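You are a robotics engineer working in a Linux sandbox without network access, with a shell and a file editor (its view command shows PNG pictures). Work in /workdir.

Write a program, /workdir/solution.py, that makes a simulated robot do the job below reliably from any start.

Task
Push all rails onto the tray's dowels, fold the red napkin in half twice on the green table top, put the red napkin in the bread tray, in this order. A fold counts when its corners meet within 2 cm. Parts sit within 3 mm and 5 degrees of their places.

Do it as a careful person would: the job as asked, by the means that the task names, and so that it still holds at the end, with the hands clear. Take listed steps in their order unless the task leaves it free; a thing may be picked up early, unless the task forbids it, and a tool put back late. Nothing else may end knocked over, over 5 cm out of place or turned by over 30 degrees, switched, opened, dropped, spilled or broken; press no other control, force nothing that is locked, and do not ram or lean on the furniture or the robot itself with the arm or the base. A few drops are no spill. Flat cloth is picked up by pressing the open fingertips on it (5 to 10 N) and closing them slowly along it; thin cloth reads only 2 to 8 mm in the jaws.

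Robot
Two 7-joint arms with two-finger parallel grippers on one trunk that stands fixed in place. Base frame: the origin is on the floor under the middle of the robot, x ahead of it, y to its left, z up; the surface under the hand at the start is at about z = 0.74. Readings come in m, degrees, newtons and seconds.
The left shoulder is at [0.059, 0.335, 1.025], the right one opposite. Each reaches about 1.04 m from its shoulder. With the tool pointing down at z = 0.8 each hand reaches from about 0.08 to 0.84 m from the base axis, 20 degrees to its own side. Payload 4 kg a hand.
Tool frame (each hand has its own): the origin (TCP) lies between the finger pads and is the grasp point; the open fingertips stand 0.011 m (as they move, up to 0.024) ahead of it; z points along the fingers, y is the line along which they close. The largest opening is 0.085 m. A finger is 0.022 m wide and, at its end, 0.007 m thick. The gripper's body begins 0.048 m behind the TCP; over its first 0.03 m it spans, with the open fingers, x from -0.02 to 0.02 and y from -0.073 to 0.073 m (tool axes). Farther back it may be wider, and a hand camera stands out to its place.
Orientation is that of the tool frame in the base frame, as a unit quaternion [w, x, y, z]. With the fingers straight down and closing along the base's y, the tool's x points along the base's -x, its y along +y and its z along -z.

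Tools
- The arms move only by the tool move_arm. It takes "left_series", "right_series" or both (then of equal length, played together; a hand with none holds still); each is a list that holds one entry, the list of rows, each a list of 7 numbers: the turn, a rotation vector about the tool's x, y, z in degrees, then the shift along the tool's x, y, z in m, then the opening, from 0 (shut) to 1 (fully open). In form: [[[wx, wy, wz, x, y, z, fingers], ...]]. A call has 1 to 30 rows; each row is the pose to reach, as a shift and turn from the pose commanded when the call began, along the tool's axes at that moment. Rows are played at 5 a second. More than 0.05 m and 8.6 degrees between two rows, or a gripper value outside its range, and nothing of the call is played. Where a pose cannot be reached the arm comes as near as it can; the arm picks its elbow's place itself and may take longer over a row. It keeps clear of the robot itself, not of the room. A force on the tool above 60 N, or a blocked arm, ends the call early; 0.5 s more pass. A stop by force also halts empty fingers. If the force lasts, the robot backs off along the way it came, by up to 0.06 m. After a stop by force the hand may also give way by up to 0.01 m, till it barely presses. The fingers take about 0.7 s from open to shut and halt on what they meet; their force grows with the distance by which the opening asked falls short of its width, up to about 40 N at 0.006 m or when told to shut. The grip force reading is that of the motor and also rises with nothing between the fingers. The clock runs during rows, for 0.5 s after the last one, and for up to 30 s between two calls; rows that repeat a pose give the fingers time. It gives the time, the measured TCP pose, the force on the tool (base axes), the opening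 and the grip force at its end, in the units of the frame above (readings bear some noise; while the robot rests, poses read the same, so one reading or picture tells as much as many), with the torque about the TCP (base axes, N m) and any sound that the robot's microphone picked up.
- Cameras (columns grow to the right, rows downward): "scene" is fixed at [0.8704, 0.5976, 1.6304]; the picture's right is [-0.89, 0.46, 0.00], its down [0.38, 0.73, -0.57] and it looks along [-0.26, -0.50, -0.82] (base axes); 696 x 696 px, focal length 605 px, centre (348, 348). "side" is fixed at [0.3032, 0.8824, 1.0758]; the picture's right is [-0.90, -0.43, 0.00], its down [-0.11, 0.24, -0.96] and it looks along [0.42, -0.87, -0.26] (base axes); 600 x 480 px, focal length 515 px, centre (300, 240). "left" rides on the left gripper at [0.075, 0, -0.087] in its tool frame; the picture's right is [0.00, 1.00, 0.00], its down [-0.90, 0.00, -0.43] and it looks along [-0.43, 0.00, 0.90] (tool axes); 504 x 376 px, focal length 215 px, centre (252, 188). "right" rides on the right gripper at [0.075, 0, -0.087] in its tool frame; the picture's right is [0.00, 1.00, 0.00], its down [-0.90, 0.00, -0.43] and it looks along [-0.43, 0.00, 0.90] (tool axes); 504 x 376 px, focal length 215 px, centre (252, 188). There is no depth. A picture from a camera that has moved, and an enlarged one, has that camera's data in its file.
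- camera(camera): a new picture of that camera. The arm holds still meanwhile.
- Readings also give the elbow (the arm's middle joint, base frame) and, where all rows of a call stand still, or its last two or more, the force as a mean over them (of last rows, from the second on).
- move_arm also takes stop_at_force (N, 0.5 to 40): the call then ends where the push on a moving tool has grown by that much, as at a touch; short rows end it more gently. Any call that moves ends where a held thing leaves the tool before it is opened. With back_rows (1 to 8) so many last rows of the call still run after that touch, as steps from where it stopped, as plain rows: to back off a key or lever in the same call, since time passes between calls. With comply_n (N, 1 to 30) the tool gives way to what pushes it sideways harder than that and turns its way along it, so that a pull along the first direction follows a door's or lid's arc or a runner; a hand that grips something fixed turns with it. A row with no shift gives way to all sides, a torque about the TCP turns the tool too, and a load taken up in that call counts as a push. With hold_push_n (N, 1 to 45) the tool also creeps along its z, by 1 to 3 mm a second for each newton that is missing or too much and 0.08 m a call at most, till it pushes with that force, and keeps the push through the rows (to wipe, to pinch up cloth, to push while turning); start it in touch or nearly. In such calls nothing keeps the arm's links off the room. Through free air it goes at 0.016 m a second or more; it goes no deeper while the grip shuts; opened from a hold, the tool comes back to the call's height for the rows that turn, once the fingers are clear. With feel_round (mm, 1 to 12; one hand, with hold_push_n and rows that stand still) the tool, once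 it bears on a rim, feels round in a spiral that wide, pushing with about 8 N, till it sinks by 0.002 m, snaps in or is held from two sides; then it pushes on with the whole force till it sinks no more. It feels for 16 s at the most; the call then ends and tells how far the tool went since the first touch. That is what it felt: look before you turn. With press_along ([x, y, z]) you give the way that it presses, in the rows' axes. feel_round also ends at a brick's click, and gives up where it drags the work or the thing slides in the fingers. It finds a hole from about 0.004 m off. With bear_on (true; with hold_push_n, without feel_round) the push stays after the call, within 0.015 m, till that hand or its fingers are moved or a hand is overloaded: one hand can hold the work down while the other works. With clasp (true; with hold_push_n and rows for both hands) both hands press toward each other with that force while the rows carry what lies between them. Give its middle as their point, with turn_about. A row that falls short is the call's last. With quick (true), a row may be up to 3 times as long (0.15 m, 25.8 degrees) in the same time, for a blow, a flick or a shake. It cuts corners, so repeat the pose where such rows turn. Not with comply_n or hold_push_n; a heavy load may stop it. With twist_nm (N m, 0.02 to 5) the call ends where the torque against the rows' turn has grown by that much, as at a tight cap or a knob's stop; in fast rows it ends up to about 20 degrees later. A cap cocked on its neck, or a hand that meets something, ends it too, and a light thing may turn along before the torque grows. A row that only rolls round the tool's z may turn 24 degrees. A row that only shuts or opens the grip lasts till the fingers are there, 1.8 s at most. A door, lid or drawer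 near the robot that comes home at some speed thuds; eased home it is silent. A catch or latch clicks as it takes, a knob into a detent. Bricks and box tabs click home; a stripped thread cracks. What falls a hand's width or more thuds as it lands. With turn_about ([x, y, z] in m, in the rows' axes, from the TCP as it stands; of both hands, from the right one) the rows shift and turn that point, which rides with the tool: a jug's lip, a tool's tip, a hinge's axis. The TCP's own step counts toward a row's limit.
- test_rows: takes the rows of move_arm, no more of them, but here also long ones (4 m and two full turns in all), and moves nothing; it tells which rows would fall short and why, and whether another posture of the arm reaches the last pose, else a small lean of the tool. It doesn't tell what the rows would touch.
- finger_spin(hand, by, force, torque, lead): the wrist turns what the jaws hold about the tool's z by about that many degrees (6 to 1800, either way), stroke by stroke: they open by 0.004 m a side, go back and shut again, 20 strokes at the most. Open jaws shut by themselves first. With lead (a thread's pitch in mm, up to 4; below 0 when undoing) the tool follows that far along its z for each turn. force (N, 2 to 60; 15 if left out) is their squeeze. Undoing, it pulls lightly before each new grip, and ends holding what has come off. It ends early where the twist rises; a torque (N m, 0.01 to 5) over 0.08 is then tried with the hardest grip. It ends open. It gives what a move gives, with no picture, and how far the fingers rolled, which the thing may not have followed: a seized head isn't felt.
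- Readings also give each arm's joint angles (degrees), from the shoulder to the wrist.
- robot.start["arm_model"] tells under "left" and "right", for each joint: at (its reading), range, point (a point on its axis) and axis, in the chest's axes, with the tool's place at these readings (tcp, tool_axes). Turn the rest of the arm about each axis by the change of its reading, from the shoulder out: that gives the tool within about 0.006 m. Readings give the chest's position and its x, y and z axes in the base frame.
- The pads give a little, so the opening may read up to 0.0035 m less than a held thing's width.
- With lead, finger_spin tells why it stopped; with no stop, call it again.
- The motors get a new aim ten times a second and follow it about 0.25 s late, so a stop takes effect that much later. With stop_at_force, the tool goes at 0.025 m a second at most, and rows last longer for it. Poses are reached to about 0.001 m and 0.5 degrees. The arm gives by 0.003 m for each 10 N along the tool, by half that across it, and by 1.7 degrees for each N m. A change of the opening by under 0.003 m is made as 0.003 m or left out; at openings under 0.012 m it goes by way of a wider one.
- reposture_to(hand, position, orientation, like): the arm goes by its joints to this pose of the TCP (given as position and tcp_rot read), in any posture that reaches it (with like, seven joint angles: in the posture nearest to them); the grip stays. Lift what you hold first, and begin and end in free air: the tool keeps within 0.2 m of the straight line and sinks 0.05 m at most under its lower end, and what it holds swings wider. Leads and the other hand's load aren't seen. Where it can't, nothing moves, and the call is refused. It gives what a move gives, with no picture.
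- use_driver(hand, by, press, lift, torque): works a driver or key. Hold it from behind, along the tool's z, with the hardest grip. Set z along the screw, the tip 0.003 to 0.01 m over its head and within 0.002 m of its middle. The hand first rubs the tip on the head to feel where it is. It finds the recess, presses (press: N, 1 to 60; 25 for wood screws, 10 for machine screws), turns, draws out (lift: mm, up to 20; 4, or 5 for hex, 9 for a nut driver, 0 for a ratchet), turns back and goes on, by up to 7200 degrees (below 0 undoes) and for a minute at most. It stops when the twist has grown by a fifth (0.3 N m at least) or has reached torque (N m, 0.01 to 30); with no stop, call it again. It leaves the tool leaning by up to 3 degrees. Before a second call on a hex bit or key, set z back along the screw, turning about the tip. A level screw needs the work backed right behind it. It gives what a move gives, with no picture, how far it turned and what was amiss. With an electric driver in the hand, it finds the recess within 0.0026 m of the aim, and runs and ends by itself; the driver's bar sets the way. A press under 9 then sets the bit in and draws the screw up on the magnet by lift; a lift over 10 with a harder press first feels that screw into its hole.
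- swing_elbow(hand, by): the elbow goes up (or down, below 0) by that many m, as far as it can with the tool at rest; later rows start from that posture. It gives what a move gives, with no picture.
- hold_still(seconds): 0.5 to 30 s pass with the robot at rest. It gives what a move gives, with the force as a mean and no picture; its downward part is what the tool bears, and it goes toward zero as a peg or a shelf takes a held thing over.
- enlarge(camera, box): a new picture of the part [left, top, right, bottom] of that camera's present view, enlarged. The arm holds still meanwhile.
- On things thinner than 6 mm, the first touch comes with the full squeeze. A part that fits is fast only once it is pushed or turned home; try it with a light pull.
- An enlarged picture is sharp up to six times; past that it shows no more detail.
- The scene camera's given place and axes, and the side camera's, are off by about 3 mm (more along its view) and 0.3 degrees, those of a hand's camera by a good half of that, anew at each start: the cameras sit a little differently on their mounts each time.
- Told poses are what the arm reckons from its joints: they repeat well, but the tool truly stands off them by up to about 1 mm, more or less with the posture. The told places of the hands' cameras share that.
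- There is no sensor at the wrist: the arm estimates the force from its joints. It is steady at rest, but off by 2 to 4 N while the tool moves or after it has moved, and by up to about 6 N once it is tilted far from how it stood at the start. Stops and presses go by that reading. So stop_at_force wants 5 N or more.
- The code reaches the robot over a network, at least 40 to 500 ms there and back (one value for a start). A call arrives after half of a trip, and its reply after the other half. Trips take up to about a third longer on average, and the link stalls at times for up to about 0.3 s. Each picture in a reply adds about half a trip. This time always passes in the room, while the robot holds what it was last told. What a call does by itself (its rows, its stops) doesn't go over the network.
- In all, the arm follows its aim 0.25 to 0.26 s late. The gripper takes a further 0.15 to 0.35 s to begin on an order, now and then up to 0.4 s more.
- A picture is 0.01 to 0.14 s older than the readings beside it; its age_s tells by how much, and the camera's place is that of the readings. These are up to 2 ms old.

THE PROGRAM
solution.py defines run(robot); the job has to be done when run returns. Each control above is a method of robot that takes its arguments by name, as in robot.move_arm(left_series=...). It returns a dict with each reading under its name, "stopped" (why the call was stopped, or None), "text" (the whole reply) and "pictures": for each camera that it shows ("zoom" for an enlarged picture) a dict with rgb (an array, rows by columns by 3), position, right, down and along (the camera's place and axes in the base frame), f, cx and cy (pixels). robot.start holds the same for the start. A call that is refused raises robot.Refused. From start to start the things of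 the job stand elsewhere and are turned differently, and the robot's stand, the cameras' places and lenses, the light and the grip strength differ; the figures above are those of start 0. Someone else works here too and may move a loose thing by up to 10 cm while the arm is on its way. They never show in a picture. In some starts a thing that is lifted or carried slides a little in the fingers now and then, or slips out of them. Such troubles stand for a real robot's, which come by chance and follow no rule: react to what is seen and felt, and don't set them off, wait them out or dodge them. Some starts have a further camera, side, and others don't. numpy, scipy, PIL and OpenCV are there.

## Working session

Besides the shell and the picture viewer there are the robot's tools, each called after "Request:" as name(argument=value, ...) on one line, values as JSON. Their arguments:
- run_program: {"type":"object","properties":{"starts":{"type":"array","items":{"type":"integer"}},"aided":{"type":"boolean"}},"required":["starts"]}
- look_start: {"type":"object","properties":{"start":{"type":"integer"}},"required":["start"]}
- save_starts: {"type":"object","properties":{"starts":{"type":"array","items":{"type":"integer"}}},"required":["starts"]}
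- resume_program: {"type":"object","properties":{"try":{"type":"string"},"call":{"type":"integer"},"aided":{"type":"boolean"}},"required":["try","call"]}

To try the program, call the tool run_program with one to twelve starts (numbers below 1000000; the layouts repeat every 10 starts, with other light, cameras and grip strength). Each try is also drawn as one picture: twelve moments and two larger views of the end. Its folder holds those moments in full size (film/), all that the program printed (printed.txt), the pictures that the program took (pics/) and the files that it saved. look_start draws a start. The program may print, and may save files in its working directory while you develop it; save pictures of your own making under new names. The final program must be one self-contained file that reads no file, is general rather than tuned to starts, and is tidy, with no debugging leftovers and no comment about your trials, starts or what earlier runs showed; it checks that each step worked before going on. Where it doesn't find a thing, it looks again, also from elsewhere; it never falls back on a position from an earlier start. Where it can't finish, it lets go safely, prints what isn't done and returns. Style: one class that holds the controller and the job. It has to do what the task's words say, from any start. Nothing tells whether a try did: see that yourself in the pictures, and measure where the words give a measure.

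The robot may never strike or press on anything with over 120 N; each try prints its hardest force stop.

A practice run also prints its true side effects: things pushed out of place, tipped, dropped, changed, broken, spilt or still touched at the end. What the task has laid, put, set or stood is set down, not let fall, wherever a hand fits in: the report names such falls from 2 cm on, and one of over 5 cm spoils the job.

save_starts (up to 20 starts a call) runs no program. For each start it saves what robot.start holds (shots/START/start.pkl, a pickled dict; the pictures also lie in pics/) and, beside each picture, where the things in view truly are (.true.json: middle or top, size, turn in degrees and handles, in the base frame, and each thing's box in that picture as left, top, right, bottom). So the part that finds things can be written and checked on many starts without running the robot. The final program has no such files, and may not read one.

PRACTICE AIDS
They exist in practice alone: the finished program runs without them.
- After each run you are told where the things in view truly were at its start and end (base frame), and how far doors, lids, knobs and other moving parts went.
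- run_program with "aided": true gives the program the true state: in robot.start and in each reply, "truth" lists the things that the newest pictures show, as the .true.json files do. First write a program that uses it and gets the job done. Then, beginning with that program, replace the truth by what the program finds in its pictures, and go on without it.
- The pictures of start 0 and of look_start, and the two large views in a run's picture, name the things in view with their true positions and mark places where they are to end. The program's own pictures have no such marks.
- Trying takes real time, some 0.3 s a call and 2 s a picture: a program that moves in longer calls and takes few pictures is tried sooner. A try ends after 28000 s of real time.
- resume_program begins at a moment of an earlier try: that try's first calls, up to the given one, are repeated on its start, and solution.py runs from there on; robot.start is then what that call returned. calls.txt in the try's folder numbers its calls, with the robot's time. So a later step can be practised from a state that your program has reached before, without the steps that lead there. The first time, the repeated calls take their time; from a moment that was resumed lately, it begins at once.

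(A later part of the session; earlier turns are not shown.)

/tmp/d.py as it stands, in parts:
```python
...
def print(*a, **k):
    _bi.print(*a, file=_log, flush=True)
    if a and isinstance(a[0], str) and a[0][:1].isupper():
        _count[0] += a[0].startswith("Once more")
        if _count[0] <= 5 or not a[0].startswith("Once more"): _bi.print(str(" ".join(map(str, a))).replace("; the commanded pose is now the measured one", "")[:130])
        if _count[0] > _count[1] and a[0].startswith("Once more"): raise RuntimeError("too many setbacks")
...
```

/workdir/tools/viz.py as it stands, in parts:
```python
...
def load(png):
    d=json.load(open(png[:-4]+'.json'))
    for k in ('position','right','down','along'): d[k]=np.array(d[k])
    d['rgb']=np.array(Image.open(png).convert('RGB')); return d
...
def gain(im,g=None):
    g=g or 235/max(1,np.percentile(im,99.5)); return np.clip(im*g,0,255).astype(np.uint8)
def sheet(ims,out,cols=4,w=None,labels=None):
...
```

View /tmp/m.png

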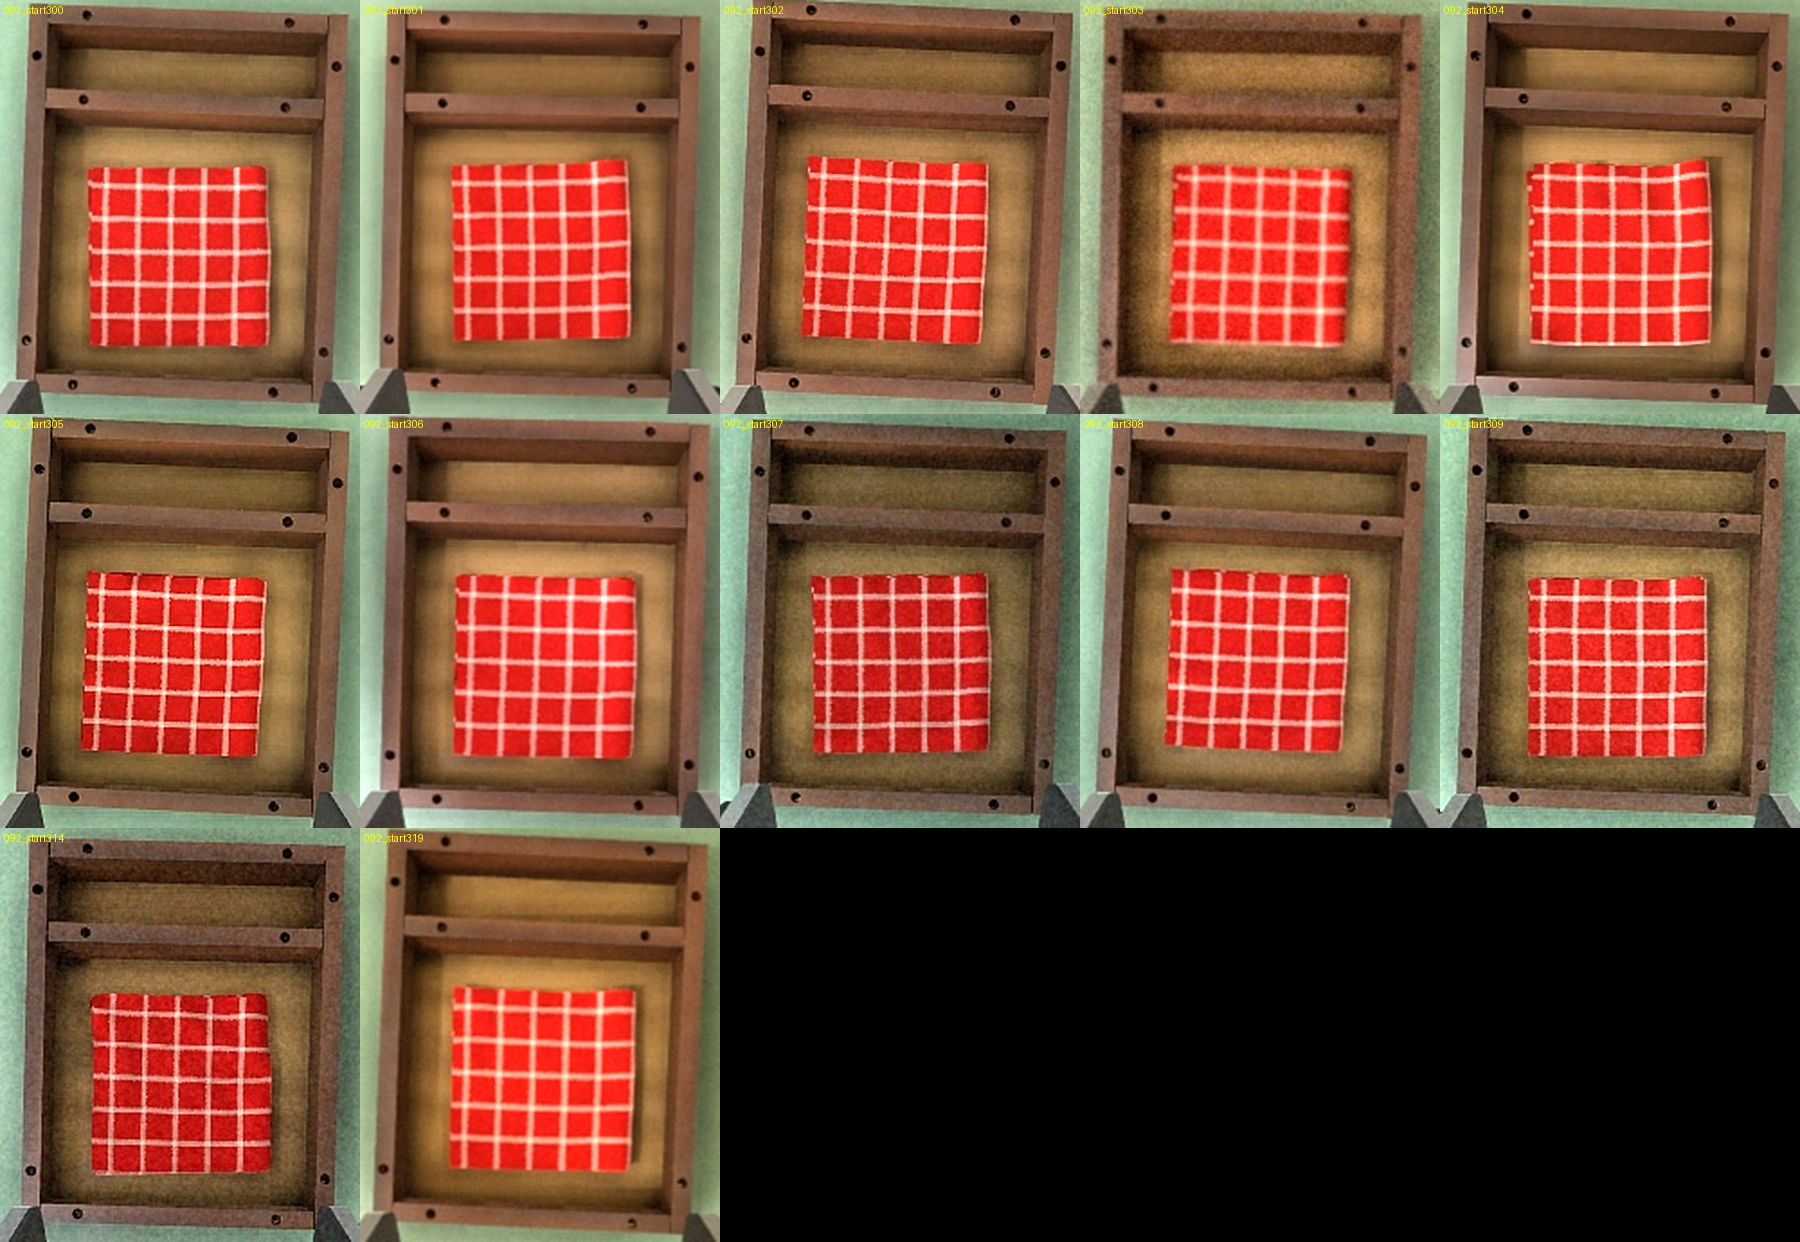

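```bash
cd /workdir; cat src/c_vision.py
```

```text
    # ------------------------------------------------------------------ vision

    def look(self, camera, box=None):
        """A new picture, or an enlarged part of one, with its materials told apart."""
        if box is None:
            picture = self.robot.camera(camera=camera)["pictures"][camera]
        else:
            picture = self.robot.enlarge(camera=camera, box=box)["pictures"]["zoom"]
        view = self.classify(camera, picture)
        view["gripper"] = np.zeros(view["light"].shape, bool)
        if camera in HANDS:
            axes = ("right", "down", "along")
            told = Pose(view["position"], np.stack([view[axis] for axis in axes], 1))
            there = self.pose(camera)
            eye = compose(there, self.mount.setdefault(camera, compose(inverse(there), told)))
            view.update(zip(axes, eye.R.T), position=eye.p)
            finger = self.gap(camera) / 2 + 0.009
            for middle, size in (((0, finger, -0.02), (0.026, 0.022, 0.065)),
                                 ((0, finger + 0.025, -0.053), (0.04, 0.065, 0.045)),
                                 ((0, 0.0, -0.067), (0.044, 0.08, 0.04))):
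                for mirror in ([1, 1, 1], [1, -1, 1]):
                    part = compose(there, Pose(np.multiply(middle, mirror), np.eye(3)))
                    view["gripper"] |= silhouette(view, part, size)
        return view

    def calibrate(self, hand):
        """Correct the place of a hand's camera by where it sees the wide open fingers' pads.

        Their dark inner faces are set off by a light strip along the camera's side.
        """
        view, there = self.look(hand, [118, 150, 386, 350]), self.pose(hand)
        (x, y, z), spread = np.eye(3) * 0.001, np.linspace(-1, 1, 8)[:, None]
        face, side = 43 * y, (14 * spread - 9.5) * z
        edges = [(face + 11.5 * x + side, 0.5 * y, -0.5 * x), (face - 11.5 * x + side, -x, x),
                 (face + 11.5 * x + (3 + 2 * spread) * y - 27 * z, 0.5 * z, -0.5 * z),
                 (face + 11.5 * z + 6 * spread * x, z, -z)]
        pairs = [np.vstack([(edge[0] + edge[i]) * [1, mirror, 1]
                            for edge in edges for mirror in (1, -1)]) for i in (1, 2)]
        shift = np.zeros(3)
        for step in (0.001, 0.0002):
            shifts = shift + step * (np.indices((17, 17, 17)).reshape(3, -1).T - 8)
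            light, dark = (sample(view["light"], project(view, there.p + (points + shifts[:, None])
                                                         @ there.R.T)) for points in pairs)
            scores = np.tanh((light - dark) / 0.4).mean(1)
            shift = shifts[np.argmax(scores)]
        if scores.max() > 0.5:
            self.mount[hand].p[:] -= shift
            self.calibrated.add(hand)

    def classify(self, camera, picture):
        """Masks of table, rails, tray and napkin, by their colours relative to the table's."""
        view = dict(picture, camera=camera, rgb=np.asarray(picture["rgb"], np.float32))
        for key in ("position", "right", "down", "along"):
            view[key] = np.asarray(picture[key], float)
        logs = np.log(cv2.GaussianBlur(view["rgb"], (0, 0), 1.0) + 4)
        colour = np.dstack([logs[..., 0] - logs[..., 1], logs[..., 1] - logs[..., 2], logs.mean(2)])
        greenish = (colour[..., 0] < -0.02) & (colour[..., 1] - colour[..., 0] > 0.22)
        greenish = morph(greenish & (colour[..., 2] > np.log(25)), cv2.MORPH_OPEN, 3)
        if greenish.mean() > 0.04:
            self.table_colour[camera] = np.median(colour[greenish], axis=0)
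        red, yellow, light = np.moveaxis(
            colour - self.table_colour.get(camera, np.array([-0.17, 0.19, 4.3])), 2, 0)
        view["light"] = light
        view["green"] = (red < 0.12) & (yellow - red > -0.17) & (light > -1.3)
        view["redness"] = red - 1.2 * yellow
        scale = view["f"] / max(view["position"][2] - self.table_z, 0.1)
        view["napkin"] = morph(morph(view["redness"] > 0.78, cv2.MORPH_OPEN, 1),
                               cv2.MORPH_CLOSE, np.clip(0.005 * scale, 2, 14))
        wood = (red > 0.25) & ~view["napkin"]
        view["tray"] = wood & (yellow - 0.9 * red + 0.1 * light > -0.25) & (yellow > 0.05)
        view["rail"] = wood & ~view["tray"] & (yellow > -0.2) & (red - 0.5 * light > 0.42)
        view["backdrop"] = view["green"] | view["tray"]
        view["coloured"] = view["backdrop"] | view["napkin"]
        return view

    def mapped(self, views, name, height):
        """For each cell of the map, how many views show that material at that height."""
        points = self.grid + (self.table_z + height) * UP
        return sum((sample(view[name], project(view, points)) > 0.5).astype(np.int32)
                   for view in views)

    def map_table(self, views):
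        """Widen the known table top by what these views show of it."""
        green = morph(self.mapped(views, "green", 0.0) > 0, cv2.MORPH_OPEN, 8)
        known = largest(morph(green | self.table, cv2.MORPH_CLOSE, 15)) & (green | self.table)
        if known.any():
            hull = cv2.convexHull(cv2.findNonZero(known.astype(np.uint8)))
            self.table = cv2.fillConvexPoly(np.zeros(MAP_SHAPE, np.uint8), hull, 1) > 0

    def inside_table(self, points):
        """How far points lie inside the table's edge."""
        depth = cv2.distanceTransform(self.table.astype(np.uint8), cv2.DIST_L2, 5) * CELL
        return sample(depth, cells(points).reshape(1, -1, 2)).reshape(np.shape(points)[:-1])

    def find_rectangles(self, evidence, sizes, least, limit, headings=range(-90, 90, 2)):
        """Rectangles (name, pose) that cover the positive cells of a map and end where they do."""
        found = []
        rows, columns = np.nonzero(evidence > 0)
        if len(rows) < 50:
            return found
        centre = np.array([columns.max() + columns.min(), rows.max() + rows.min()]) / 2
        half = int(np.hypot(np.ptp(rows), np.ptp(columns)) / 2) + 20
        offsets = np.arange(-half, half + 1)
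        candidates = []
        for heading in headings:
            along, across = level(heading)[1::-1], level(heading + 90)[1::-1]
            matrix = np.c_[along, across, centre - half * (along + across)]
            turned = cv2.warpAffine(evidence.astype(np.float32), matrix, (len(offsets),) * 2,
                                    flags=cv2.INTER_LINEAR | cv2.WARP_INVERSE_MAP)
            for name, (length, width) in sizes.items():
                n, m = int(length / CELL) // 2, max(int(width / CELL) // 2 - 1, 1)
                ends, sides = cv2.blur(turned, (9, 2 * m + 1)), cv2.blur(turned, (2 * n - 1, 3))
                score = (cv2.blur(turned, (2 * n - 1, 2 * m + 1))
                         - 0.25 * np.maximum(np.roll(ends, n + 6, 1), np.roll(ends, -n - 6, 1))
                         - 0.05 * (np.roll(sides, m + 5, 0) + np.roll(sides, -m - 5, 0)))
                peaks = (score > least) & (score >= cv2.dilate(score, np.ones((9, 31))))
                for row, column in zip(*np.nonzero(peaks)):
                    place = MAP_ORIGIN + CELL * (matrix @ [column, row, 1])[::-1]
                    candidates.append((score[row, column], name,
                                       Pose(np.r_[place, self.table_z], turn(UP, heading))))
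        taken = np.zeros(MAP_SHAPE, bool)
        for _, name, pose in sorted(candidates, key=lambda c: -c[0])[:400]:
            area = footprint(pose, *sizes[name])
            if len(found) < limit and taken[area].mean() < 0.25:
                found.append((name, pose))
                taken |= footprint(pose, sizes[name][0], sizes[name][1] + 0.008)
        return found

    @staticmethod
    def outline(view, pose, box):
        """Points (body frame) on a box's outline in a view, their edges' directions and sides."""
        eye, half = pose.R.T @ (view["position"] - pose.p) - box.middle, box.size / 2
        points, directions, sides = [], [], []
        for axis, a, b in ((0, 1, 2), (1, 0, 2), (2, 0, 1)):
            places = np.linspace(-1, 1, max(int(box.size[axis] / 0.004), 7))
            for i, j in ((-1, -1), (-1, 1), (1, -1), (1, 1)):
                if (i * eye[a] > half[a]) != (j * eye[b] > half[b]):
                    edge = np.zeros((len(places), 3))
                    edge[:, axis] = places * max(half[axis] - 0.003, half[axis] / 2)
                    edge[:, a], edge[:, b] = i * half[a], j * half[b]
                    points.append(edge + box.middle)
                    directions.append(np.tile(np.eye(3)[axis], (len(places), 1)))
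                    sides.append(np.full(len(places), min(2 * axis + (i > 0), 4)))
        return np.vstack(points), np.vstack(directions), np.concatenate(sides)

    def edge_offsets(self, view, pose, box, radius):
        """Where a view shows a box's outline: points, pixel normals, offsets, edge numbers."""
        points, directions, numbers = self.outline(view, pose, box)
        world = pose.p + points @ pose.R.T
        uv = project(view, world)
        tangent = project(view, world + 0.001 * directions @ pose.R.T) - uv
        tangent /= np.maximum(np.linalg.norm(tangent, axis=1, keepdims=True), 1e-9)
        normal = tangent[:, ::-1] * [1, -1]
        middle = project(view, pose.p + pose.R @ box.middle)
        normal *= np.sign(np.sum(normal * (uv - middle), 1, keepdims=True))
        scale = view["f"] / max(np.median((world - view["position"]) @ view["along"]), 0.05)
        reach = int(max(radius * scale, 2) * 2) + 9
        steps = np.arange(-reach, reach + 1) / 2
        lines = uv[:, None] + normal[:, None] * steps[:, None]

        def profile(image):
            return sum(sample(image, lines + tangent[:, None] * k) for k in (-1, 0, 1)) / 3

        index = np.arange(9, len(steps) - 9)
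        inner, outer = (cv2.blur(profile(view[name]), (5, 1)) for name in (box.inside, box.outside))
        score = inner[:, index - 5] + outer[:, index + 5]
        score += 0.2 * (inner[:, index - 2] + outer[:, index + 2])
        best = np.argmax(score - 0.1 * np.abs(steps[index]) / steps[-1], axis=1)
        each = np.arange(len(uv))
        rgb = profile(view["rgb"])[each[:, None], index[best][:, None] + np.arange(-8, 9)]
        first, last = rgb[:, 1:4].mean(1), rgb[:, -4:-1].mean(1)
        contrast = np.maximum(np.sum((first - last) ** 2, 1), 1.0)
        share = np.einsum("nkc,nc->nk", rgb[:, 3:-3] - last[:, None], first - last)
        share = np.clip(share / contrast[:, None], 0, 1)
        offsets = steps[index[best]] - 2.75 + 0.5 * share.sum(1)
        good = score[each, best] > 1.75
        return points[good], normal[good], offsets[good], numbers[good]

    def fit_body(self, views, pose, boxes, freedom, radius, marks=()):
        """Fit a body of boxes to its outline. `freedom`: how far it may shift (m) and turn (degrees).

        `marks` are (view, point in the body's frame, pixel place). Gives the pose and, for the
        sides -y, +y, -x and +x, how much edge the best view confirms, in the first box's edges.
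        """
        freedom = np.asarray(freedom, float) + 1e-7
        moved, support = np.zeros(6), np.zeros(4)
        nudges = np.eye(6) * np.r_[[1e-4] * 3, [1e-2] * 3]

        def stepped(change):
            return compose(pose, Pose(change[:3], turn(change[3:], 1)))

        for search in (radius, radius / 2, min(radius / 3, 0.003), 0.0015):
            parts = [(view, *map(np.concatenate, zip(*(self.edge_offsets(view, pose, box, search)
                                                       for box in boxes)))) for view in views]
            for view, point, uv in marks:
                miss = uv - project(view, pose.p + pose.R @ point)
                parts.append((view, np.tile(point, (16, 1)), np.tile(np.eye(2), (8, 1)),
                              np.tile(miss, 8), np.full(16, 4)))
            slopes, offsets = [], np.concatenate([part[3] for part in parts])
            if len(offsets) < 8:
                return pose, np.zeros(4)
            for view, points, normals, _, _ in parts:
                before = project(view, pose.p + points @ pose.R.T)
                slopes.append(np.stack([
                    np.sum((project(view, q.p + points @ q.R.T) - before) * normals, 1)
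                    for q in map(stepped, nudges)], 1) / nudges.sum(0))
            slopes, change = np.vstack(slopes), np.zeros(6)
            for spread in (20.0, 5.0, 2.0, 1.0, 0.6, 0.6):
                weights = 1 / (1 + ((offsets - slopes @ change) / spread) ** 2) ** 2
                weighted = slopes.T * weights
                change = np.linalg.solve(weighted @ slopes + np.diag(freedom ** -2),
                                         weighted @ offsets - moved / freedom ** 2)
            fits = np.abs(offsets - slopes @ change) < 1.2
            pose, moved, support = stepped(change), moved + change, np.zeros(4)
            totals = np.maximum(boxes[0].size[[0, 0, 1, 1]] // 0.004, 7)
            for part, kept in zip(parts, np.split(fits, np.cumsum([len(p[3]) for p in parts]))):
                support = np.maximum(support, np.bincount(part[4][kept], minlength=5)[:4] / totals)
        return pose, support

    def find_hole(self, view, pose, place, search):
        """The pixel place of a rail's hole near `place` along its top, or None."""
        pitch = 0.00025
        along, across = np.meshgrid(place + np.arange(-search - 0.008, search + 0.008, pitch),
                                    np.arange(-0.0065, 0.0066, pitch), indexing="ij")
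        points = pose.p + np.stack([along, across, np.full_like(along, 0.015)], -1) @ pose.R.T
        uv = project(view, points)
        seen = sample(np.ones(view["light"].shape), uv) > 0.99
        if seen.mean() < 0.3:
            return None
        grey = sample(view["rgb"][..., 0], uv)
        usual = np.percentile(grey[seen], 60)
        dark = np.clip((0.85 - grey / usual) / 0.3, 0, 1) * seen
        score = (cv2.filter2D(dark, -1, disc(15) / disc(15).sum())
                 - cv2.blur(dark, (41, 81)))[:, dark.shape[1] // 2]
        score[:28] = score[-28:] = 0
        row = int(np.argmax(score))
        weights = dark * (np.hypot(along - along[row, 0], across) < 0.0062)
        if score[row] < 0.35 or not seen[row - 22:row + 23].all():
            return None
        return project(view, np.tensordot(weights, points, 2) / weights.sum())
```

```bash
cd /workdir; cat src/d_rails.py | head -330
```

```text
    # ------------------------------------------------------------------ the tray

    def lookout(self, hand, y=None):
        """The ways to a place, by default at its own side, from where a hand looks down."""
        y = 0.36 * SIDE[hand] if y is None else y
        return [self.rise(hand, 0.13), Way(np.array([0.56, y, self.table_z + 0.28]), tool(0, 25), 1.0)]

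    def survey(self, aside=0.0):
        """Pictures of the table from both hands and from the scene camera."""
        self.travel({"left": self.lookout("left", 0.36 + aside),
                     "right": self.lookout("right", -0.12 + aside)}, settle=1)
        for hand in set(HANDS) - self.calibrated:
            self.calibrate(hand)
        views = [self.look(camera) for camera in (*HANDS, "scene")]
        self.map_table(views)
        return views

    @staticmethod
    def tray_boxes(slots):
        """The tray's base and the rails in these slots."""
        boxes = [Box(TRAY_SIZE, "tray", "green")]
        for kind, x, y in (SLOTS[slot] for slot in slots):
            size = RAIL_SIZE[kind][[1, 0, 2]] if kind == "short" else RAIL_SIZE[kind]
            boxes.append(Box(size, "rail", "backdrop", np.array([x, y, (TRAY_SIZE[2] + size[2]) / 2])))
        return boxes

    def find_tray(self, views):
        """Find the tray anywhere in these views."""
        tray, rail, green = (self.mapped(views, name, TRAY_TOP) > 0
                             for name in ("tray", "rail", "green"))
        wood = largest(morph((tray | rail if self.seated else tray) & self.table, cv2.MORPH_OPEN, 6))
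        evidence = np.where(green, -1.0, wood)
        headings = (range(-90, 90, 2) if self.tray is None
                    else heading_of(self.tray.R[:, 0]) + np.arange(-44, 45, 2))
        for _, pose in self.find_rectangles(evidence, {"tray": TRAY_SIZE[:2]}, 0.45, 1, headings):
            pose = Pose(pose.p + (TRAY_TOP - TRAY_SIZE[2] / 2) * UP, pose.R)
            pose, support = self.fit_body(views, pose, self.tray_boxes(SLOTS),
                                          [0.05, 0.05, 0, 0, 0, 10], 0.02)
            if min(support[:2].max(), support[2:].max()) > 0.15 or self.seated:
                self.tray = pose
                return
        raise Setback("the tray is not in view")

    def tray_misfit(self, view):
        """The area in which a view shows table within the tray's outline, or tray around it."""
        inner, outer, around = (footprint(self.tray, *TRAY_SIZE[:2] + 2 * margin)
                                for margin in (-0.01, 0.015, 0.08))
        green, wood = (self.mapped([view], name, TRAY_TOP) > 0 for name in ("green", "tray"))
        wrong = green & inner | wood & self.table & around & ~outer
        return morph(wrong, cv2.MORPH_OPEN, 3).sum() * CELL ** 2

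    def track_tray(self, views, radius=0.012):
        """Refine the tray's pose from close views; True if two of its edges confirm it."""
        boxes = self.tray_boxes(self.seated if self.carried else SLOTS)
        pose, support = self.fit_body(views, self.tray, boxes, [0.01, 0.01, 0, 0, 0, 3], radius)
        confirmed = min(support[:2].max(), support[2:].max()) > 0.1 and support.sum() > 0.45
        if confirmed:
            self.tray = pose
        return confirmed

    def view_tray(self):
        """A picture from above the tray, which is looked for again if it is not there."""
        for _ in range(3):
            above = np.r_[self.tray.p[:2] - [0.125, 0], self.table_z + 0.26]
            self.travel({"right": [self.rise("right", 0.12),
                                   Way(above, tool(0, 25), None if self.carried else 1.0)]}, settle=1)
            view = self.look("right")
            if self.track_tray([view], 0.02) and self.tray_misfit(view) < 0.002:
                return view
            self.find_tray([view, self.look("scene")])
        raise Setback("the tray cannot be made out")

    def measure_tray(self):
        """Find the tray; its known size checks the table's height, its dowels its far end."""
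        for aside in (0.0, -0.2, 0.2, 0.0):
            try:
                self.tray = None
                self.find_tray(self.survey(aside))
                view = self.view_tray()
                break
            except Setback as setback:
                print("Looking again:", setback)
        else:
            raise Setback("the tray was not found")
        self.map_table([view])
        self.travel({"right": [Way(np.r_[self.tray.p[:2] - [0.04, 0], self.table_z + 0.19])]}, settle=1)
        view = self.look("right")
        pose, support = self.fit_body([view], self.tray, self.tray_boxes(()),
                                      [0.02, 0.02, 0.02, 0, 0, 3], 0.015)
        if support[:2].min() > 0.3 and abs(pose.p[2] - self.tray.p[2]) > 0.004:
            self.tray, self.table_z = pose, pose.p[2] - TRAY_TOP + TRAY_SIZE[2] / 2
        self.track_tray([view], 0.005)
        grey = cv2.GaussianBlur(view["light"], (0, 0), 0.7)
        relief = np.sqrt(np.abs(cv2.blur((grey - cv2.medianBlur(grey, 5)) ** 2, (9, 9))))
        _, x, _ = SLOTS["divider"]
        dowels = np.array([[[end * x, side * RAIL_HOLE["short"], 0.02] for side in (-1, 1)]
                           for end in (1, -1)])
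        ahead, behind = sample(relief, project(view, self.tray.p + dowels @ self.tray.R.T)).sum(1)
        if behind > 2 * ahead:
            self.tray = Pose(self.tray.p, turn(UP, 180) @ self.tray.R)

    def slot_pose(self, slot, tray=None):
        """Where a slot's rail sits; its x is the heading from which the hand brings it."""
        tray = self.tray if tray is None else tray
        kind, x, y = SLOTS[slot]
        pose = compose(tray, Pose(np.array([x, y, TRAY_SIZE[2] / 2 + 0.015]),
                                  turn(UP, 90 if kind == "short" else 0)))
        if pose.R[:, 0] @ level(-90 if kind == "short" else 0) < 0:
            pose = Pose(pose.p, turn(UP, 180) @ pose.R)
        return pose

    def slot_in_reach(self, slot, tray=None):
        grasp = self.rail_grasp(SLOTS[slot][0], self.slot_pose(slot, tray))
        return self.spare_reach("right", grasp.p + 0.04 * UP, grasp.R)

    def handle(self):
        """The dowel (tray frame) by which the tray is slid: a near one, away from the napkin."""
        end = -np.sign(self.tray.R[0, 0])
        return np.array([end * SLOTS["far"][1], end * RAIL_HOLE["short"], 0.0])

    def slide_tray(self, by):
        """Lift the tray's near end by a dowel, clear of the table's edge, and slide it."""
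        hand, R = "right", tool(heading_of(self.tray.R[:, 0] * np.sign(self.tray.R[0, 0])))
        height = self.table_z + TRAY_TOP + TIP + 0.003

        def dowel():
            return np.r_[(self.tray.p + self.tray.R @ self.handle())[:2], height]

        self.travel({hand: [self.rise(hand, 0.11), Way(dowel() + 0.05 * UP, R, 0.36)]})
        self.track_tray([self.look(hand)], 0.006)
        if self.move(hand, dowel(), step=0.015, stop_at_force=10):
            self.shift(hand, 0.05 * UP)
            raise Setback("the fingers met something beside the dowel")
        self.move(hand, opening=0.0)
        there = self.aim[hand].p
        try:
            if not 0.004 < self.gap(hand) < 0.011:
                raise Setback("the dowel was missed")
            self.play({hand: [Way(there + 0.006 * UP), Way(there + by + 0.006 * UP),
                              Way(there + by)]}, step=0.016, rows=2)
        finally:
            self.tray = Pose(self.tray.p + (self.aim[hand].p - there) * [1, 1, 0], self.tray.R)
            self.move(hand, opening=0.36)
            self.shift(hand, 0.06 * UP)

    def draw_tray_near(self, slot):
        """Slide the tray toward the robot until a slot is in reach."""
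        for _ in range(4):
            if self.slot_in_reach(slot) > 0:
                return
            if self.tray_home is None:
                self.tray_home = self.tray
            way = unit(self.tray.R @ (self.handle() * [1.85, 1, 0]))
            for distance in np.arange(0.01, 0.3, 0.004):
                tray = Pose(self.tray.p + distance * way, self.tray.R)
                if self.slot_in_reach(slot, tray) > 0.013 or self.inside_table(tray.p) < 0.07:
                    break
            self.slide_tray(distance * way)
            self.view_tray()
        raise Setback("the tray's far dowels stay out of reach")

    def put_tray_back(self):
        for _ in range(4):
            if self.tray_home is None or np.linalg.norm(self.tray.p - self.tray_home.p) < 0.02:
                self.tray_home = None
                return
            self.slide_tray((self.tray_home.p - self.tray.p
                             + (self.tray_home.R - self.tray.R) @ self.handle()) * [1, 1, 0])
            self.view_tray()
        raise Setback("the tray does not go back to its place")

    # ------------------------------------------------------------------ the rails

    def on_tray(self, point):
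        return (np.abs(self.tray.R.T @ (point - self.tray.p))[:2] < TRAY_SIZE[:2] / 2 + 0.02).all()

    def find_rails(self, views, near=None):
        """The loose rails; with `near`, in a view from above that place, also those that lie flat."""
        base = TRAY_TOP if near is not None and self.on_tray(near) else 0.0
        for view in views:
            doubt = 0.005 * np.linalg.norm(view["position"] - self.tray.p)
            view["clear"] = morph(view["green"], cv2.MORPH_ERODE, 0.005 * view["f"])
            view["loose"] = view["rail"] & ~view["gripper"]
            for slot in self.seated:
                size = RAIL_SIZE[SLOTS[slot][0]] + 0.004 + 3 * doubt
                view["loose"] &= ~silhouette(view, self.slot_pose(slot), size)
        green, rail, tray, napkin = (self.mapped(views, name, base + 0.027) > 0
                                     for name in ("clear", "loose", "tray", "napkin"))
        rail &= morph(self.table | footprint(self.tray, *TRAY_SIZE[:2]), cv2.MORPH_DILATE, 4)
        sizes = {(kind, True): size[:2] for kind, size in RAIL_SIZE.items()}
        if near is not None:
            rail &= np.linalg.norm(self.grid[..., :2] - near[:2], axis=-1) < 0.25
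            sizes.update({(kind, False): size[::2] for kind, size in RAIL_SIZE.items()})
        evidence = np.select([green, rail, tray | napkin], [-1.0, 1.0, -0.5], 0.0)
        return [Rail(kind, Pose(pose.p + (base + (0.015 if standing else 0.008)) * UP, pose.R), standing)
                for (kind, standing), pose
                in self.find_rectangles(evidence, sizes, 0.55 if base else 0.8, 12)
                if self.inside_table(pose.p) > 0.02 or self.on_tray(pose.p)]

    @staticmethod
    def rail_grasp(kind, pose, ahead=None):
        """The hand's pose on a rail: leaning along it, with the hole ahead in the camera's view."""
        if ahead is None:
            ahead = 0.012 if kind == "long" else 0.0
        return Pose(pose.p + pose.R @ [ahead, 0, 0.016], pose.R @ tool(0, RAIL_LEAN))

    def facing(self, hand, rail):
        """The hand's spare reach at a rail, and the rail's pose, turned end for end if that helps."""
        options = []
        for half_turns in (0, 1):
            pose = Pose(rail.pose.p, turn(UP, 180 * half_turns) @ rail.pose.R)
            grasp = self.rail_grasp(rail.kind, pose)
            if abs(heading_of(pose.R[:, 0])) < 110:
                options.append((self.spare_reach(hand, grasp.p + 0.07 * UP, grasp.R), pose))
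        return max(options, key=lambda option: option[0])

    def grip_rail(self, hand, grasp, pose, step):
        """Go down to a grasp, or till the fingertips touch, and grip the rail that is at `pose`."""
        touched = self.move(hand, grasp.p, step=step, settle=1, stop_at_force=8)
        self.move(hand, self.pose(hand).p + 0.002 * UP if touched else None, opening=0.0)
        if not 0.012 < self.gap(hand) < 0.036:
            raise Setback("the jaws did not close on the rail")
        there = self.pose(hand)
        along = unit(np.cross(UP, there.R[:, 1]))
        middle = there.p + along * (along @ (pose.p - there.p))
        pose = Pose(np.r_[middle[:2], pose.p[2]], turn(UP, heading_of(along)))
        self.carried = hand, compose(inverse(there), pose), pose
        return self.carried[1]

    def pick_rail(self, hand, rail):
        """Grip a rail. Gives its pose in the tool's frame, or None if it does not stand there."""
        pose, other = self.facing(hand, rail)[1], HANDS[hand == "left"]
        grasp = self.rail_grasp(rail.kind, pose)
        self.travel({hand: [self.rise(hand, 0.11), Way(grasp.p + 0.075 * UP, grasp.R, 0.5)],
                     other: self.lookout(other)}, settle=1)
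        for _ in range(3):
            view = self.look(hand)
            found, support = self.fit_body([view], pose, [Box(RAIL_SIZE[rail.kind], "rail", "coloured")],
                                           [0.02, 0.01, 0, 0, 0, 4], 0.012)
            hole = self.find_hole(view, found, RAIL_HOLE[rail.kind], 0.008)
            if support[:2].max() < 0.3 or support[:2].min() < 0.1 or hole is None:
                return None
            moved, pose = np.linalg.norm(found.p - pose.p), found
            grasp = self.rail_grasp(rail.kind, pose)
            if moved < 0.006:
                break
            self.travel({hand: [Way(grasp.p + 0.075 * UP, grasp.R)]}, settle=1)
        self.move(hand, grasp.p + 0.032 * UP, grasp.R, 0.34, step=0.02)
        held = self.grip_rail(hand, grasp, pose, 0.005)
        if self.gap(hand) > 0.019:
            raise Setback("the jaws closed on more than the rail")
        return held

    def rescue_rail(self, hand, rail, place):
        """Take up a rail that lies flat or on top of something, and stand it at a free place."""
        other, pose = HANDS[hand == "left"], self.facing(hand, rail)[1]
        self.travel({hand: [self.rise(hand, 0.13)], other: self.lookout(other)})
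        for _ in range(3):
            R = pose.R @ tool(0, RAIL_LEAN)
            self.move(hand, pose.p + 0.17 * UP - 0.04 * pose.R[:, 0], R, 1.0, settle=1)
            view = self.look(hand)
            rails = self.find_rails([view], pose.p)
            if not rails:
                raise Setback("the rail is not where it was seen")
            found = min(rails, key=lambda found: np.linalg.norm(found.pose.p - pose.p))
            moved, pose = np.linalg.norm(found.pose.p - pose.p), self.facing(hand, found)[1]
            if np.linalg.norm(pose.p - rail.pose.p) > 0.06:
                raise Setback("the rail has been moved")
            if moved < 0.012:
                break
        along, across = np.meshgrid(np.linspace(-0.015, 0.015, 7),
                                    np.r_[-0.03:-0.018:0.002, 0.02:0.032:0.002])
        beside = np.stack([along, across, np.zeros_like(along)], -1)
        seats = [(self.slot_pose(slot), RAIL_HOLE[SLOTS[slot][0]]) for slot in SLOTS]
        dowels = np.array([seat.p + side * hole * seat.R[:, 0]
                           for seat, hole in seats for side in (-1, 1)])
        dowels, hole = (dowels - pose.p) @ pose.R[:, :2], RAIL_HOLE[found.kind]
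        caught = np.hypot(np.abs(dowels[:, 0]) - hole, dowels[:, 1]) < 0.009

        def merit(ahead):
            """Room for the fingers, reach, and nearness to a dowel that the rail has caught."""
            grasp = self.rail_grasp(found.kind, pose, ahead)
            room = sample(view["coloured"], project(view, pose.p + (beside + [ahead, 0, 0]) @ pose.R.T))
            in_the_way = (np.abs(dowels[~caught] - [ahead, 0]) < [0.022, 0.04]).all(1).any()
            spare = self.spare_reach(hand, grasp.p + 0.06 * UP, grasp.R)
            return (room.mean() - 0.5 * in_the_way + 50 * min(spare, 0)
                    - np.abs(ahead - np.r_[dowels[caught, 0], 0.05][0]) * (3 if caught.any() else 1))

        ahead = max((side * step for side in (1, -1) for step in np.arange(0.035, hole + 0.005, 0.01)),
                    key=merit)
        grasp = self.rail_grasp(found.kind, Pose(np.r_[pose.p[:2], self.table_z + 0.004], pose.R), ahead)
        self.travel({hand: [Way(grasp.p + 0.1 * UP, grasp.R, 0.55)]})
        self.grip_rail(hand, grasp, pose, 0.005)
        flat, there = self.gap(hand) > 0.023, self.pose(hand)
        pose = self.carried[2]
        pose.p[2] = max(there.p[2] - 0.027, self.table_z) + (0.008 if flat else 0.015)
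        held = compose(inverse(there), pose)
        self.carried = hand, held, pose
        if caught.any():
            self.draw_off_dowel(hand)
        if flat:
            hand, held = other, self.hand_over(hand, held, found.kind, ahead, place)
        self.lay_rail(hand, held, place, 0.03)

    def draw_off_dowel(self, hand):
        """Lift the held rail off a dowel; it is let down again if the tray comes along."""
        def edges():
            return self.fit_body([self.look(hand)], self.tray, self.tray_boxes(self.seated),
                                 [0.002, 0.002, 0, 0, 0, 0.5], 0.003)[1].sum()

        before, (p, R) = edges(), self.aim[hand]
        self.play({hand: [Way(p + height * UP, turn(UP, swing) @ R) for height, swing
                          in ((0.006, 2), (0.014, -2), (0.022, 2), (0.035, 0))]}, rows=4)
        if edges() < 0.4 * before:
            self.move(hand, p, step=0.005, stop_at_force=10)
            self.carried = None
            raise Setback("the rail sticks on a dowel")

    def hand_over(self, giver, held, kind, ahead, place):
        """Pass a rail that was gripped lying flat to the other hand, which holds it upright."""
        taker = HANDS[giver == "left"]
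        middle = np.array([0.66, np.clip(place.p[1], -0.05, 0.12), self.table_z + 0.13])
        given, taken = (Pose(middle, turn([1, 0, 0], -45 * SIDE[hand])) for hand in (giver, taker))
        offer = compose(given, inverse(held))
        grasp = self.rail_grasp(kind, taken, ahead - np.sign(ahead) * 0.125)
        self.travel({giver: [self.rise(giver, 0.13), Way(*offer)],
                     taker: [self.rise(taker, 0.13), Way(grasp.p + 0.08 * taken.R[:, 2], grasp.R, 0.6)]},
                    step=0.035)
        self.travel({taker: [Way(grasp.p)]}, step=0.02)
```

```bash
cd /workdir; cat src/d_rails.py | tail -n +331
```

```text
        self.move(taker, opening=0.0)
        if not 0.012 < self.gap(taker) < 0.02:
            self.move(taker, opening=0.6)
            self.shift(taker, 0.08 * taken.R[:, 2])
            self.travel({taker: self.lookout(taker)})
            raise Setback("the other hand did not get hold of the rail")
        self.move(giver, opening=0.65)
        self.carried = taker, compose(inverse(self.pose(taker)), taken), place
        self.shift(giver, 0.07 * given.R[:, 2], step=0.025)
        self.travel({giver: self.lookout(giver)[1:]})
        return self.carried[1]

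    def free_place(self, kind, views):
        """A free place for a rail that both hands reach."""
        things = sum(self.mapped(views, name, 0.0) for name in ("rail", "tray", "napkin")) > 0
        things = morph(things & (self.mapped(views, "green", 0.0) == 0), cv2.MORPH_OPEN, 1)
        room = cv2.distanceTransform((self.table & ~things).astype(np.uint8), cv2.DIST_L2, 5) * CELL
        middles = self.grid[::5, ::5][room[::5, ::5] > 0.02] + (self.table_z + 0.015) * UP
        middles = middles[middles[:, 1] > -0.15]
        best, half = (-0.012, None), RAIL_SIZE[kind][0] / 2
        for heading in np.arange(-40.0, 41.0, 5.0) if len(middles) else ():
            R = turn(UP, heading)
            grasp = self.rail_grasp(kind, Pose(middles, R))
            line = middles[:, None] + np.linspace(-half, half, 25)[:, None] * R[:, 0]
            spare = np.min([self.spare_reach(hand, grasp.p + 0.07 * UP, grasp.R) for hand in HANDS], 0)
            score = np.minimum(np.minimum(spare / 2, sample(room, cells(line)).min(1) - 0.025), 0.02)
            score -= 0.01 * np.abs(middles[:, 1] - 0.05) + 1e-5 * abs(heading)
            if score.max() > best[0]:
                best = score.max(), Pose(middles[np.argmax(score)], R)
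        if best[1] is None:
            raise Setback("there is no free place for a rail")
        return best[1]

    def lay_rail(self, hand, held, pose, doubt=0.012):
        """Carry the held rail to a pose on the table, set it down by touch and let go."""
        goal = compose(pose, inverse(held))
        self.travel({hand: [self.rise(hand, 0.075 + doubt), Way(goal.p + (0.042 + doubt) * UP, goal.R),
                            Way(goal.p + doubt * UP)]}, step=0.035)
        self.move(hand, goal.p - doubt * UP, step=0.004, stop_at_force=8)
        self.move(hand, opening=(self.gap(hand) + 0.011) / JAW)
        self.carried = None
        self.shift(hand, 0.05 * UP, step=0.025)

    def fetch_rail(self, kind, attempt):
        """Get a rail of this kind into the right hand, by way of the left one if need be."""
        views = self.survey((0.0, 0.0, 0.12, -0.12, -0.26)[attempt % 5])
        rails = [rail for rail in self.find_rails(views) if not self.on_tray(rail.pose.p)]
        wanted = sorted((rail for rail in rails if rail.kind == kind),
                        key=lambda rail: -self.facing("right", rail)[0])
        if not wanted:
            raise Setback("no %s rail is in view" % kind)
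        rail = wanted[attempt // 2 % len(wanted)]
        others = [other for other in rails if other is not rail
                  and np.linalg.norm(other.pose.p - rail.pose.p) < 0.1]
        if attempt % 4 == 3 and others:
            rail = min(others, key=lambda other: np.linalg.norm(other.pose.p - rail.pose.p))
        hand = "right" if self.facing("right", rail)[0] > 0 else max(
            HANDS, key=lambda hand: self.facing(hand, rail)[0])
        place = None if hand == "right" else self.free_place(rail.kind, views)
        held = self.pick_rail(hand, rail)
        if held is not None and hand == "right" and rail.kind == kind:
            return held
        place = place or self.free_place(rail.kind, views)
        if held is None:
            self.rescue_rail(hand, rail, place)
        else:
            self.lay_rail(hand, held, place)
        held = self.pick_rail("right", Rail(kind, place, True)) if rail.kind == kind else None
        if held is None:
            raise Setback("no %s rail stands at the free place" % kind)
        return held

    def rail_in_hand(self, kind, held, gripped=None):
        """Measure the held rail's pose in the tool's frame, by its outline and its hole.

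        `gripped` is the hole's place in the picture when the rail still stood on the table.
        """
        view = self.look("right", [126, 0, 378, 188])
        there, mark = self.pose("right"), np.array([RAIL_HOLE[kind], 0, 0.015])
        boxes, pose = [Box(RAIL_SIZE[kind], "rail", "coloured")], compose(there, held)
        pose, _ = self.fit_body([view], pose, boxes, [0.02, 0.003, 0, 0, 0, 1], 0.005)
        hole = self.find_hole(view, pose, mark[0], 0.025)
        if hole is None:
            raise Setback("the rail has slid far in the fingers")
        if gripped is not None and np.linalg.norm(hole - gripped) < 2.5:
            return held, hole, view
        slid = gripped is not None
        pose, support = self.fit_body([view], compose(there, held) if slid else pose, boxes,
                                      [0.02, 0.003, 0.01 * slid, 0, 5 * slid, 1], 0.005,
                                      [(view, mark, hole)])
        if support[:2].max() < 0.12:
            raise Setback("the held rail cannot be made out")
        return compose(inverse(there), pose), hole, view

    def push_rail(self, goal):
        """From just over the dowels, push the held rail down to the hand's goal. True if home.

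        A rail that bears on both dowels is felt round; one that has caught one of them is swung.
        """
        hand, down = "right", [*map(float, -goal.R[2])]

        def above():
            return self.pose(hand).p[2] - goal.p[2]

        self.shift(hand, -0.011 * UP, step=0.004, settle=1)
        if above() < DOWEL - 0.004:
            self.shift(hand, -(above() + 0.012) * UP, step=0.005, stop_at_force=7)
        for width in (1.0, 1.5, 2.0):
            there = self.pose(hand).p
            if above() > DOWEL - 0.004:
                self.move(hand, there, rows=3, hold_push_n=10, feel_round=3 * width, press_along=down)
            elif above() > 0.005:
                self.play({hand: [Way(there, turn(UP, 1.5 * width * side) @ goal.R)
                                  for side in (1, 0, -1, 0)]}, rows=6, hold_push_n=7, press_along=down)
        return above() < 0.005

    def seat_rail(self, slot, held):
        """Bring the held rail over its dowels, line it up by eye and push it home."""
        hand, kind = "right", SLOTS[slot][0]
        held, hole, _ = self.rail_in_hand(kind, held)
        for attempt in range(4):
            seat = self.slot_pose(slot)
            inward = unit((self.tray.p - seat.p) * [1, 1, 0]) * (-1 if slot == "divider" else 1)
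            goal = compose(seat, inverse(held))
            beside = goal.p + 0.03 * inward + 0.042 * UP
            if self.spare_reach(hand, beside, goal.R) < -0.015:
                raise Setback("the dowels are out of reach")
            ways = [Way(beside, goal.R)]
            if np.linalg.norm(beside - self.aim[hand].p) > 0.06:
                ways = [self.rise(hand, 0.115), Way(np.r_[beside[:2], self.table_z + 0.115], goal.R),
                        *ways]
            self.travel({hand: ways}, step=0.04, settle=1)
            held, hole, close = self.rail_in_hand(kind, held, hole)
            if not self.track_tray([self.look(hand), close]):
                self.view_tray()
                continue
            goal = compose(self.slot_pose(slot), inverse(held))
            self.move(hand, goal.p + 0.04 * UP, goal.R, step=0.02)
            self.trim(hand, Pose(goal.p + (DOWEL + (0.0045 if kind == "short" else 0.009)) * UP, goal.R))
            if kind == "long":
                self.shift(hand, -0.0045 * UP)
            home = self.push_rail(goal)
            if home or self.pose(hand).p[2] < goal.p[2] + DOWEL - 0.006:
                self.move(hand, self.pose(hand).p, opening=0.34)
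                self.carried = None
                self.shift(hand, 0.075 * UP, step=0.025, settle=1)
                self.aim[hand] = self.pose(hand)
                return
            self.shift(hand, 0.02 * UP, step=0.01)
        raise Setback("the rail does not go onto its dowels")

    def holes_at(self, view, slot):
        """Marks of the holes that a view from above, or its enlargement, shows in a slot's rail."""
        seat, hole, marks = self.slot_pose(slot), RAIL_HOLE[SLOTS[slot][0]], []
        top = seat.p + 0.015 * UP + np.linspace(-1, 1, 40)[:, None] * hole * seat.R[:, 0]
        if sample(view["coloured"], project(view, top[None, 4:-4])).mean() > 0.3:
            return marks
        for place, point in ((-hole, top[0]), (hole, top[-1])):
            close, uv = view, self.find_hole(view, seat, place, 0.005)
            if uv is None and not (marks and slot in self.seated):
                half = np.array([63, 47])
                middle = np.clip(project(view, point), half, view["light"].shape[::-1] - half)
                close = self.look(view["camera"], [*map(int, np.r_[middle - half, middle + half])])
                uv = self.find_hole(close, seat, place, 0.005)
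            if uv is not None:
                marks.append((close, self.tray.R.T @ (point - self.tray.p), uv))
        return marks

    def check_slots(self, view):
        """Note the slots in which a view from above shows a rail with both holes on the dowels."""
        holes = {slot: self.holes_at(view, slot) for slot in SLOTS}
        self.tray, _ = self.fit_body([view], self.tray, self.tray_boxes(self.seated),
                                     [0.003, 0.003, 0, 0, 0, 1], 0.004,
                                     [mark for slot in self.seated for mark in holes[slot]])
        distance = view["position"][2] - self.tray.p[2]
        self.seated = [slot for slot, marks in holes.items() if (slot in self.seated) + sum(
            np.linalg.norm(uv - project(close, self.tray.p + self.tray.R @ point))
            < 0.003 * close["f"] / distance for close, point, uv in marks) >= 2]

    def build_tray(self):
        """Push the five rails on; for those out of reach the tray is drawn nearer meanwhile."""
        self.measure_tray()
        shorts = sorted((slot for slot in SLOTS if SLOTS[slot][0] == "short"),
                        key=lambda slot: -self.slot_pose(slot).p[0])
        failures = 0
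        for _ in range(45):
            try:
                self.let_go()
                view = self.view_tray()
                self.check_slots(view)
                empty = [slot for slot in (*shorts, "right", "left") if slot not in self.seated]
                if not empty:
                    return self.put_tray_back()
                strays = [rail for rail in self.find_rails([view], self.tray.p)
                          if self.on_tray(rail.pose.p)]
                if strays:
                    rail = strays[failures % len(strays)]
                    self.rescue_rail("right", rail, self.free_place(rail.kind, self.survey()))
                    continue
                if empty[0] not in shorts[:2]:
                    self.put_tray_back()
                self.draw_tray_near(empty[0])
                self.seat_rail(empty[0], self.fetch_rail(SLOTS[empty[0]][0], failures))
                failures = 0
            except Setback as setback:
                print("Once more:", setback)
                failures += SLIPPED not in str(setback)
        raise Setback("not all rails are on their dowels")

    def let_go(self):
        """Put a rail that is still held back where it was taken, and open the hands."""
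        if self.carried is not None and self.gap(self.carried[0]) > 0.008:
            self.aim = {hand: self.pose(hand) for hand in HANDS}
            self.lay_rail(*self.carried, 0.02)
        self.carried = None
        for hand in HANDS:
            if self.opening[hand] < 0.1:
                self.move(hand, opening=0.4)
```

```bash
cd /workdir; head -5 runs/092_start314/calls.txt; grep -c . runs/092_start314/calls.txt; grep -n -i "left the tool\|stop" runs/092_start300/calls.txt | head; cat tools/last.py; ls runs/092_start314/pics | wc -l; python3 - <<'E'
import glob,json,os
for s in (314,303,319,308):
    fs=sorted(glob.glob(f'/workdir/runs/092_start{s}/pics/*.png'))
    print(s,len(fs),[os.path.basename(f)[:-4] for f in fs[-45:]])
E
```

```text
1 5.4 s move_arm
2 6.6 s move_arm
3 6.7 s enlarge
4 7.0 s enlarge
5 7.2 s camera
701
import sys,re; sys.path.insert(0,'/workdir/tools')
from viz import *
d=glob.glob(f'/workdir/runs/{sys.argv[1]}*')[0]; pat=sys.argv[2]; n=int(sys.argv[3]); cols=int(sys.argv[4]); w=int(sys.argv[5])
fs=[f for f in sorted(glob.glob(d+'/pics/*.png')) if re.search(pat,f.split('/')[-1])][-n:]
def fit(im):
    h=int(im.shape[1]*0.75); a=max(0,(im.shape[0]-h)//2+(40 if im.shape[0]==im.shape[1] else 0)); return im[a:a+h]
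sheet([gain(fit(load(f)['rgb'])) for f in fs],'/tmp/m.png',cols,w,[f.split('/')[-1][:-4] for f in fs])
366
314 183 ['525_left', '536_right', '539_left', '542_right', '558_right', '560_left', '563_right', '579_right', '581_left', '584_right', '599_right', '601_left', '605_right', '619_right', '628_right', '630_left', '633_right', '647_right', '656_right', '663_right', '665_left', '666_right', '675_left', '676_right', '678_left', '679_right', '684_right', '686_right', '693_right', '699_right', '701_left', '702_right', '711_left', '712_right', '714_left', '715_right', '721_right', '723_right', '730_right', '736_right', '738_right', '740_right', '755_right', '757_right', '759_right']
303 101 ['193_zoom', '194_right', '209_right', '211_right', '213_right', '215_left', '216_right', '217_scene', '219_right', '221_left', '224_right', '240_right', '248_right', '250_left', '251_right', '261_left', '262_right', '265_left', '266_right', '270_right', '272_right', '280_right', '287_right', '289_left', '290_right', '300_left', '301_right', '310_right', '312_right', '318_right', '321_left', '322_right', '331_left', '332_right', '334_left', '335_right', '340_right', '342_right', '350_right', '356_right', '358_right', '360_right', '375_right', '377_right', '380_right']
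319 118 ['237_right', '239_right', '241_right', '243_left', '244_right', '245_scene', '247_right', '249_left', '252_right', '269_right', '278_right', '280_left', '283_right', '299_right', '307_right', '309_left', '310_right', '324_right', '327_right', '334_right', '336_left', '337_right', '347_left', '348_right', '350_left', '351_right', '355_right', '357_right', '365_right', '371_right', '374_left', '375_right', '384_left', '385_right', '387_left', '388_right', '394_right', '396_right', '403_right', '410_right', '412_right', '414_right', '428_right', '430_right', '432_right']
308 112 ['205_right', '206_scene', '208_left', '218_right', '222_zoom', '225_zoom', '226_right', '239_right', '241_right', '244_right', '246_left', '247_right', '248_scene', '250_right', '252_left', '255_right', '272_right', '280_right', '282_left', '283_right', '293_left', '294_right', '296_left', '297_right', '302_right', '304_right', '311_right', '318_right', '325_right', '332_right', '334_left', '335_right', '345_left', '346_right', '348_left', '349_right', '355_right', '357_right', '364_right', '371_right', '373_right', '375_right', '391_right', '393_right', '395_right']
```

```bash
cd /workdir; cat > /tmp/seq.py <<'E'
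import sys,re; sys.path.insert(0,'/workdir/tools')
from viz import *
d=glob.glob(f'/workdir/runs/{sys.argv[1]}*')[0]; a,b=int(sys.argv[2]),int(sys.argv[3]); cols=int(sys.argv[4]); w=int(sys.argv[5])
fs=[f for f in sorted(glob.glob(d+'/pics/*.png')) if a<=int(f.split('/')[-1][:3])<=b and re.search('left|right',f.split('/')[-1])]
sheet([gain(load(f)['rgb']) for f in fs],'/tmp/m.png',cols,w,[f.split('/')[-1][:-4] for f in fs]); print([f.split('/')[-1][:-4] for f in fs])
E
python3 /tmp/seq.py 092_start314 255 400 6 320
```

```text
['263_right', '265_right', '267_right', '269_left', '270_right', '273_right', '275_left', '278_right', '295_right', '303_right', '305_left', '306_right', '316_left', '317_right', '319_left', '320_right', '324_right', '326_right', '333_right', '339_right', '342_left', '343_right', '352_left', '353_right', '355_left', '356_right', '362_right', '365_right', '368_right', '380_right', '382_right', '384_right', '396_right', '398_right', '400_right']
```

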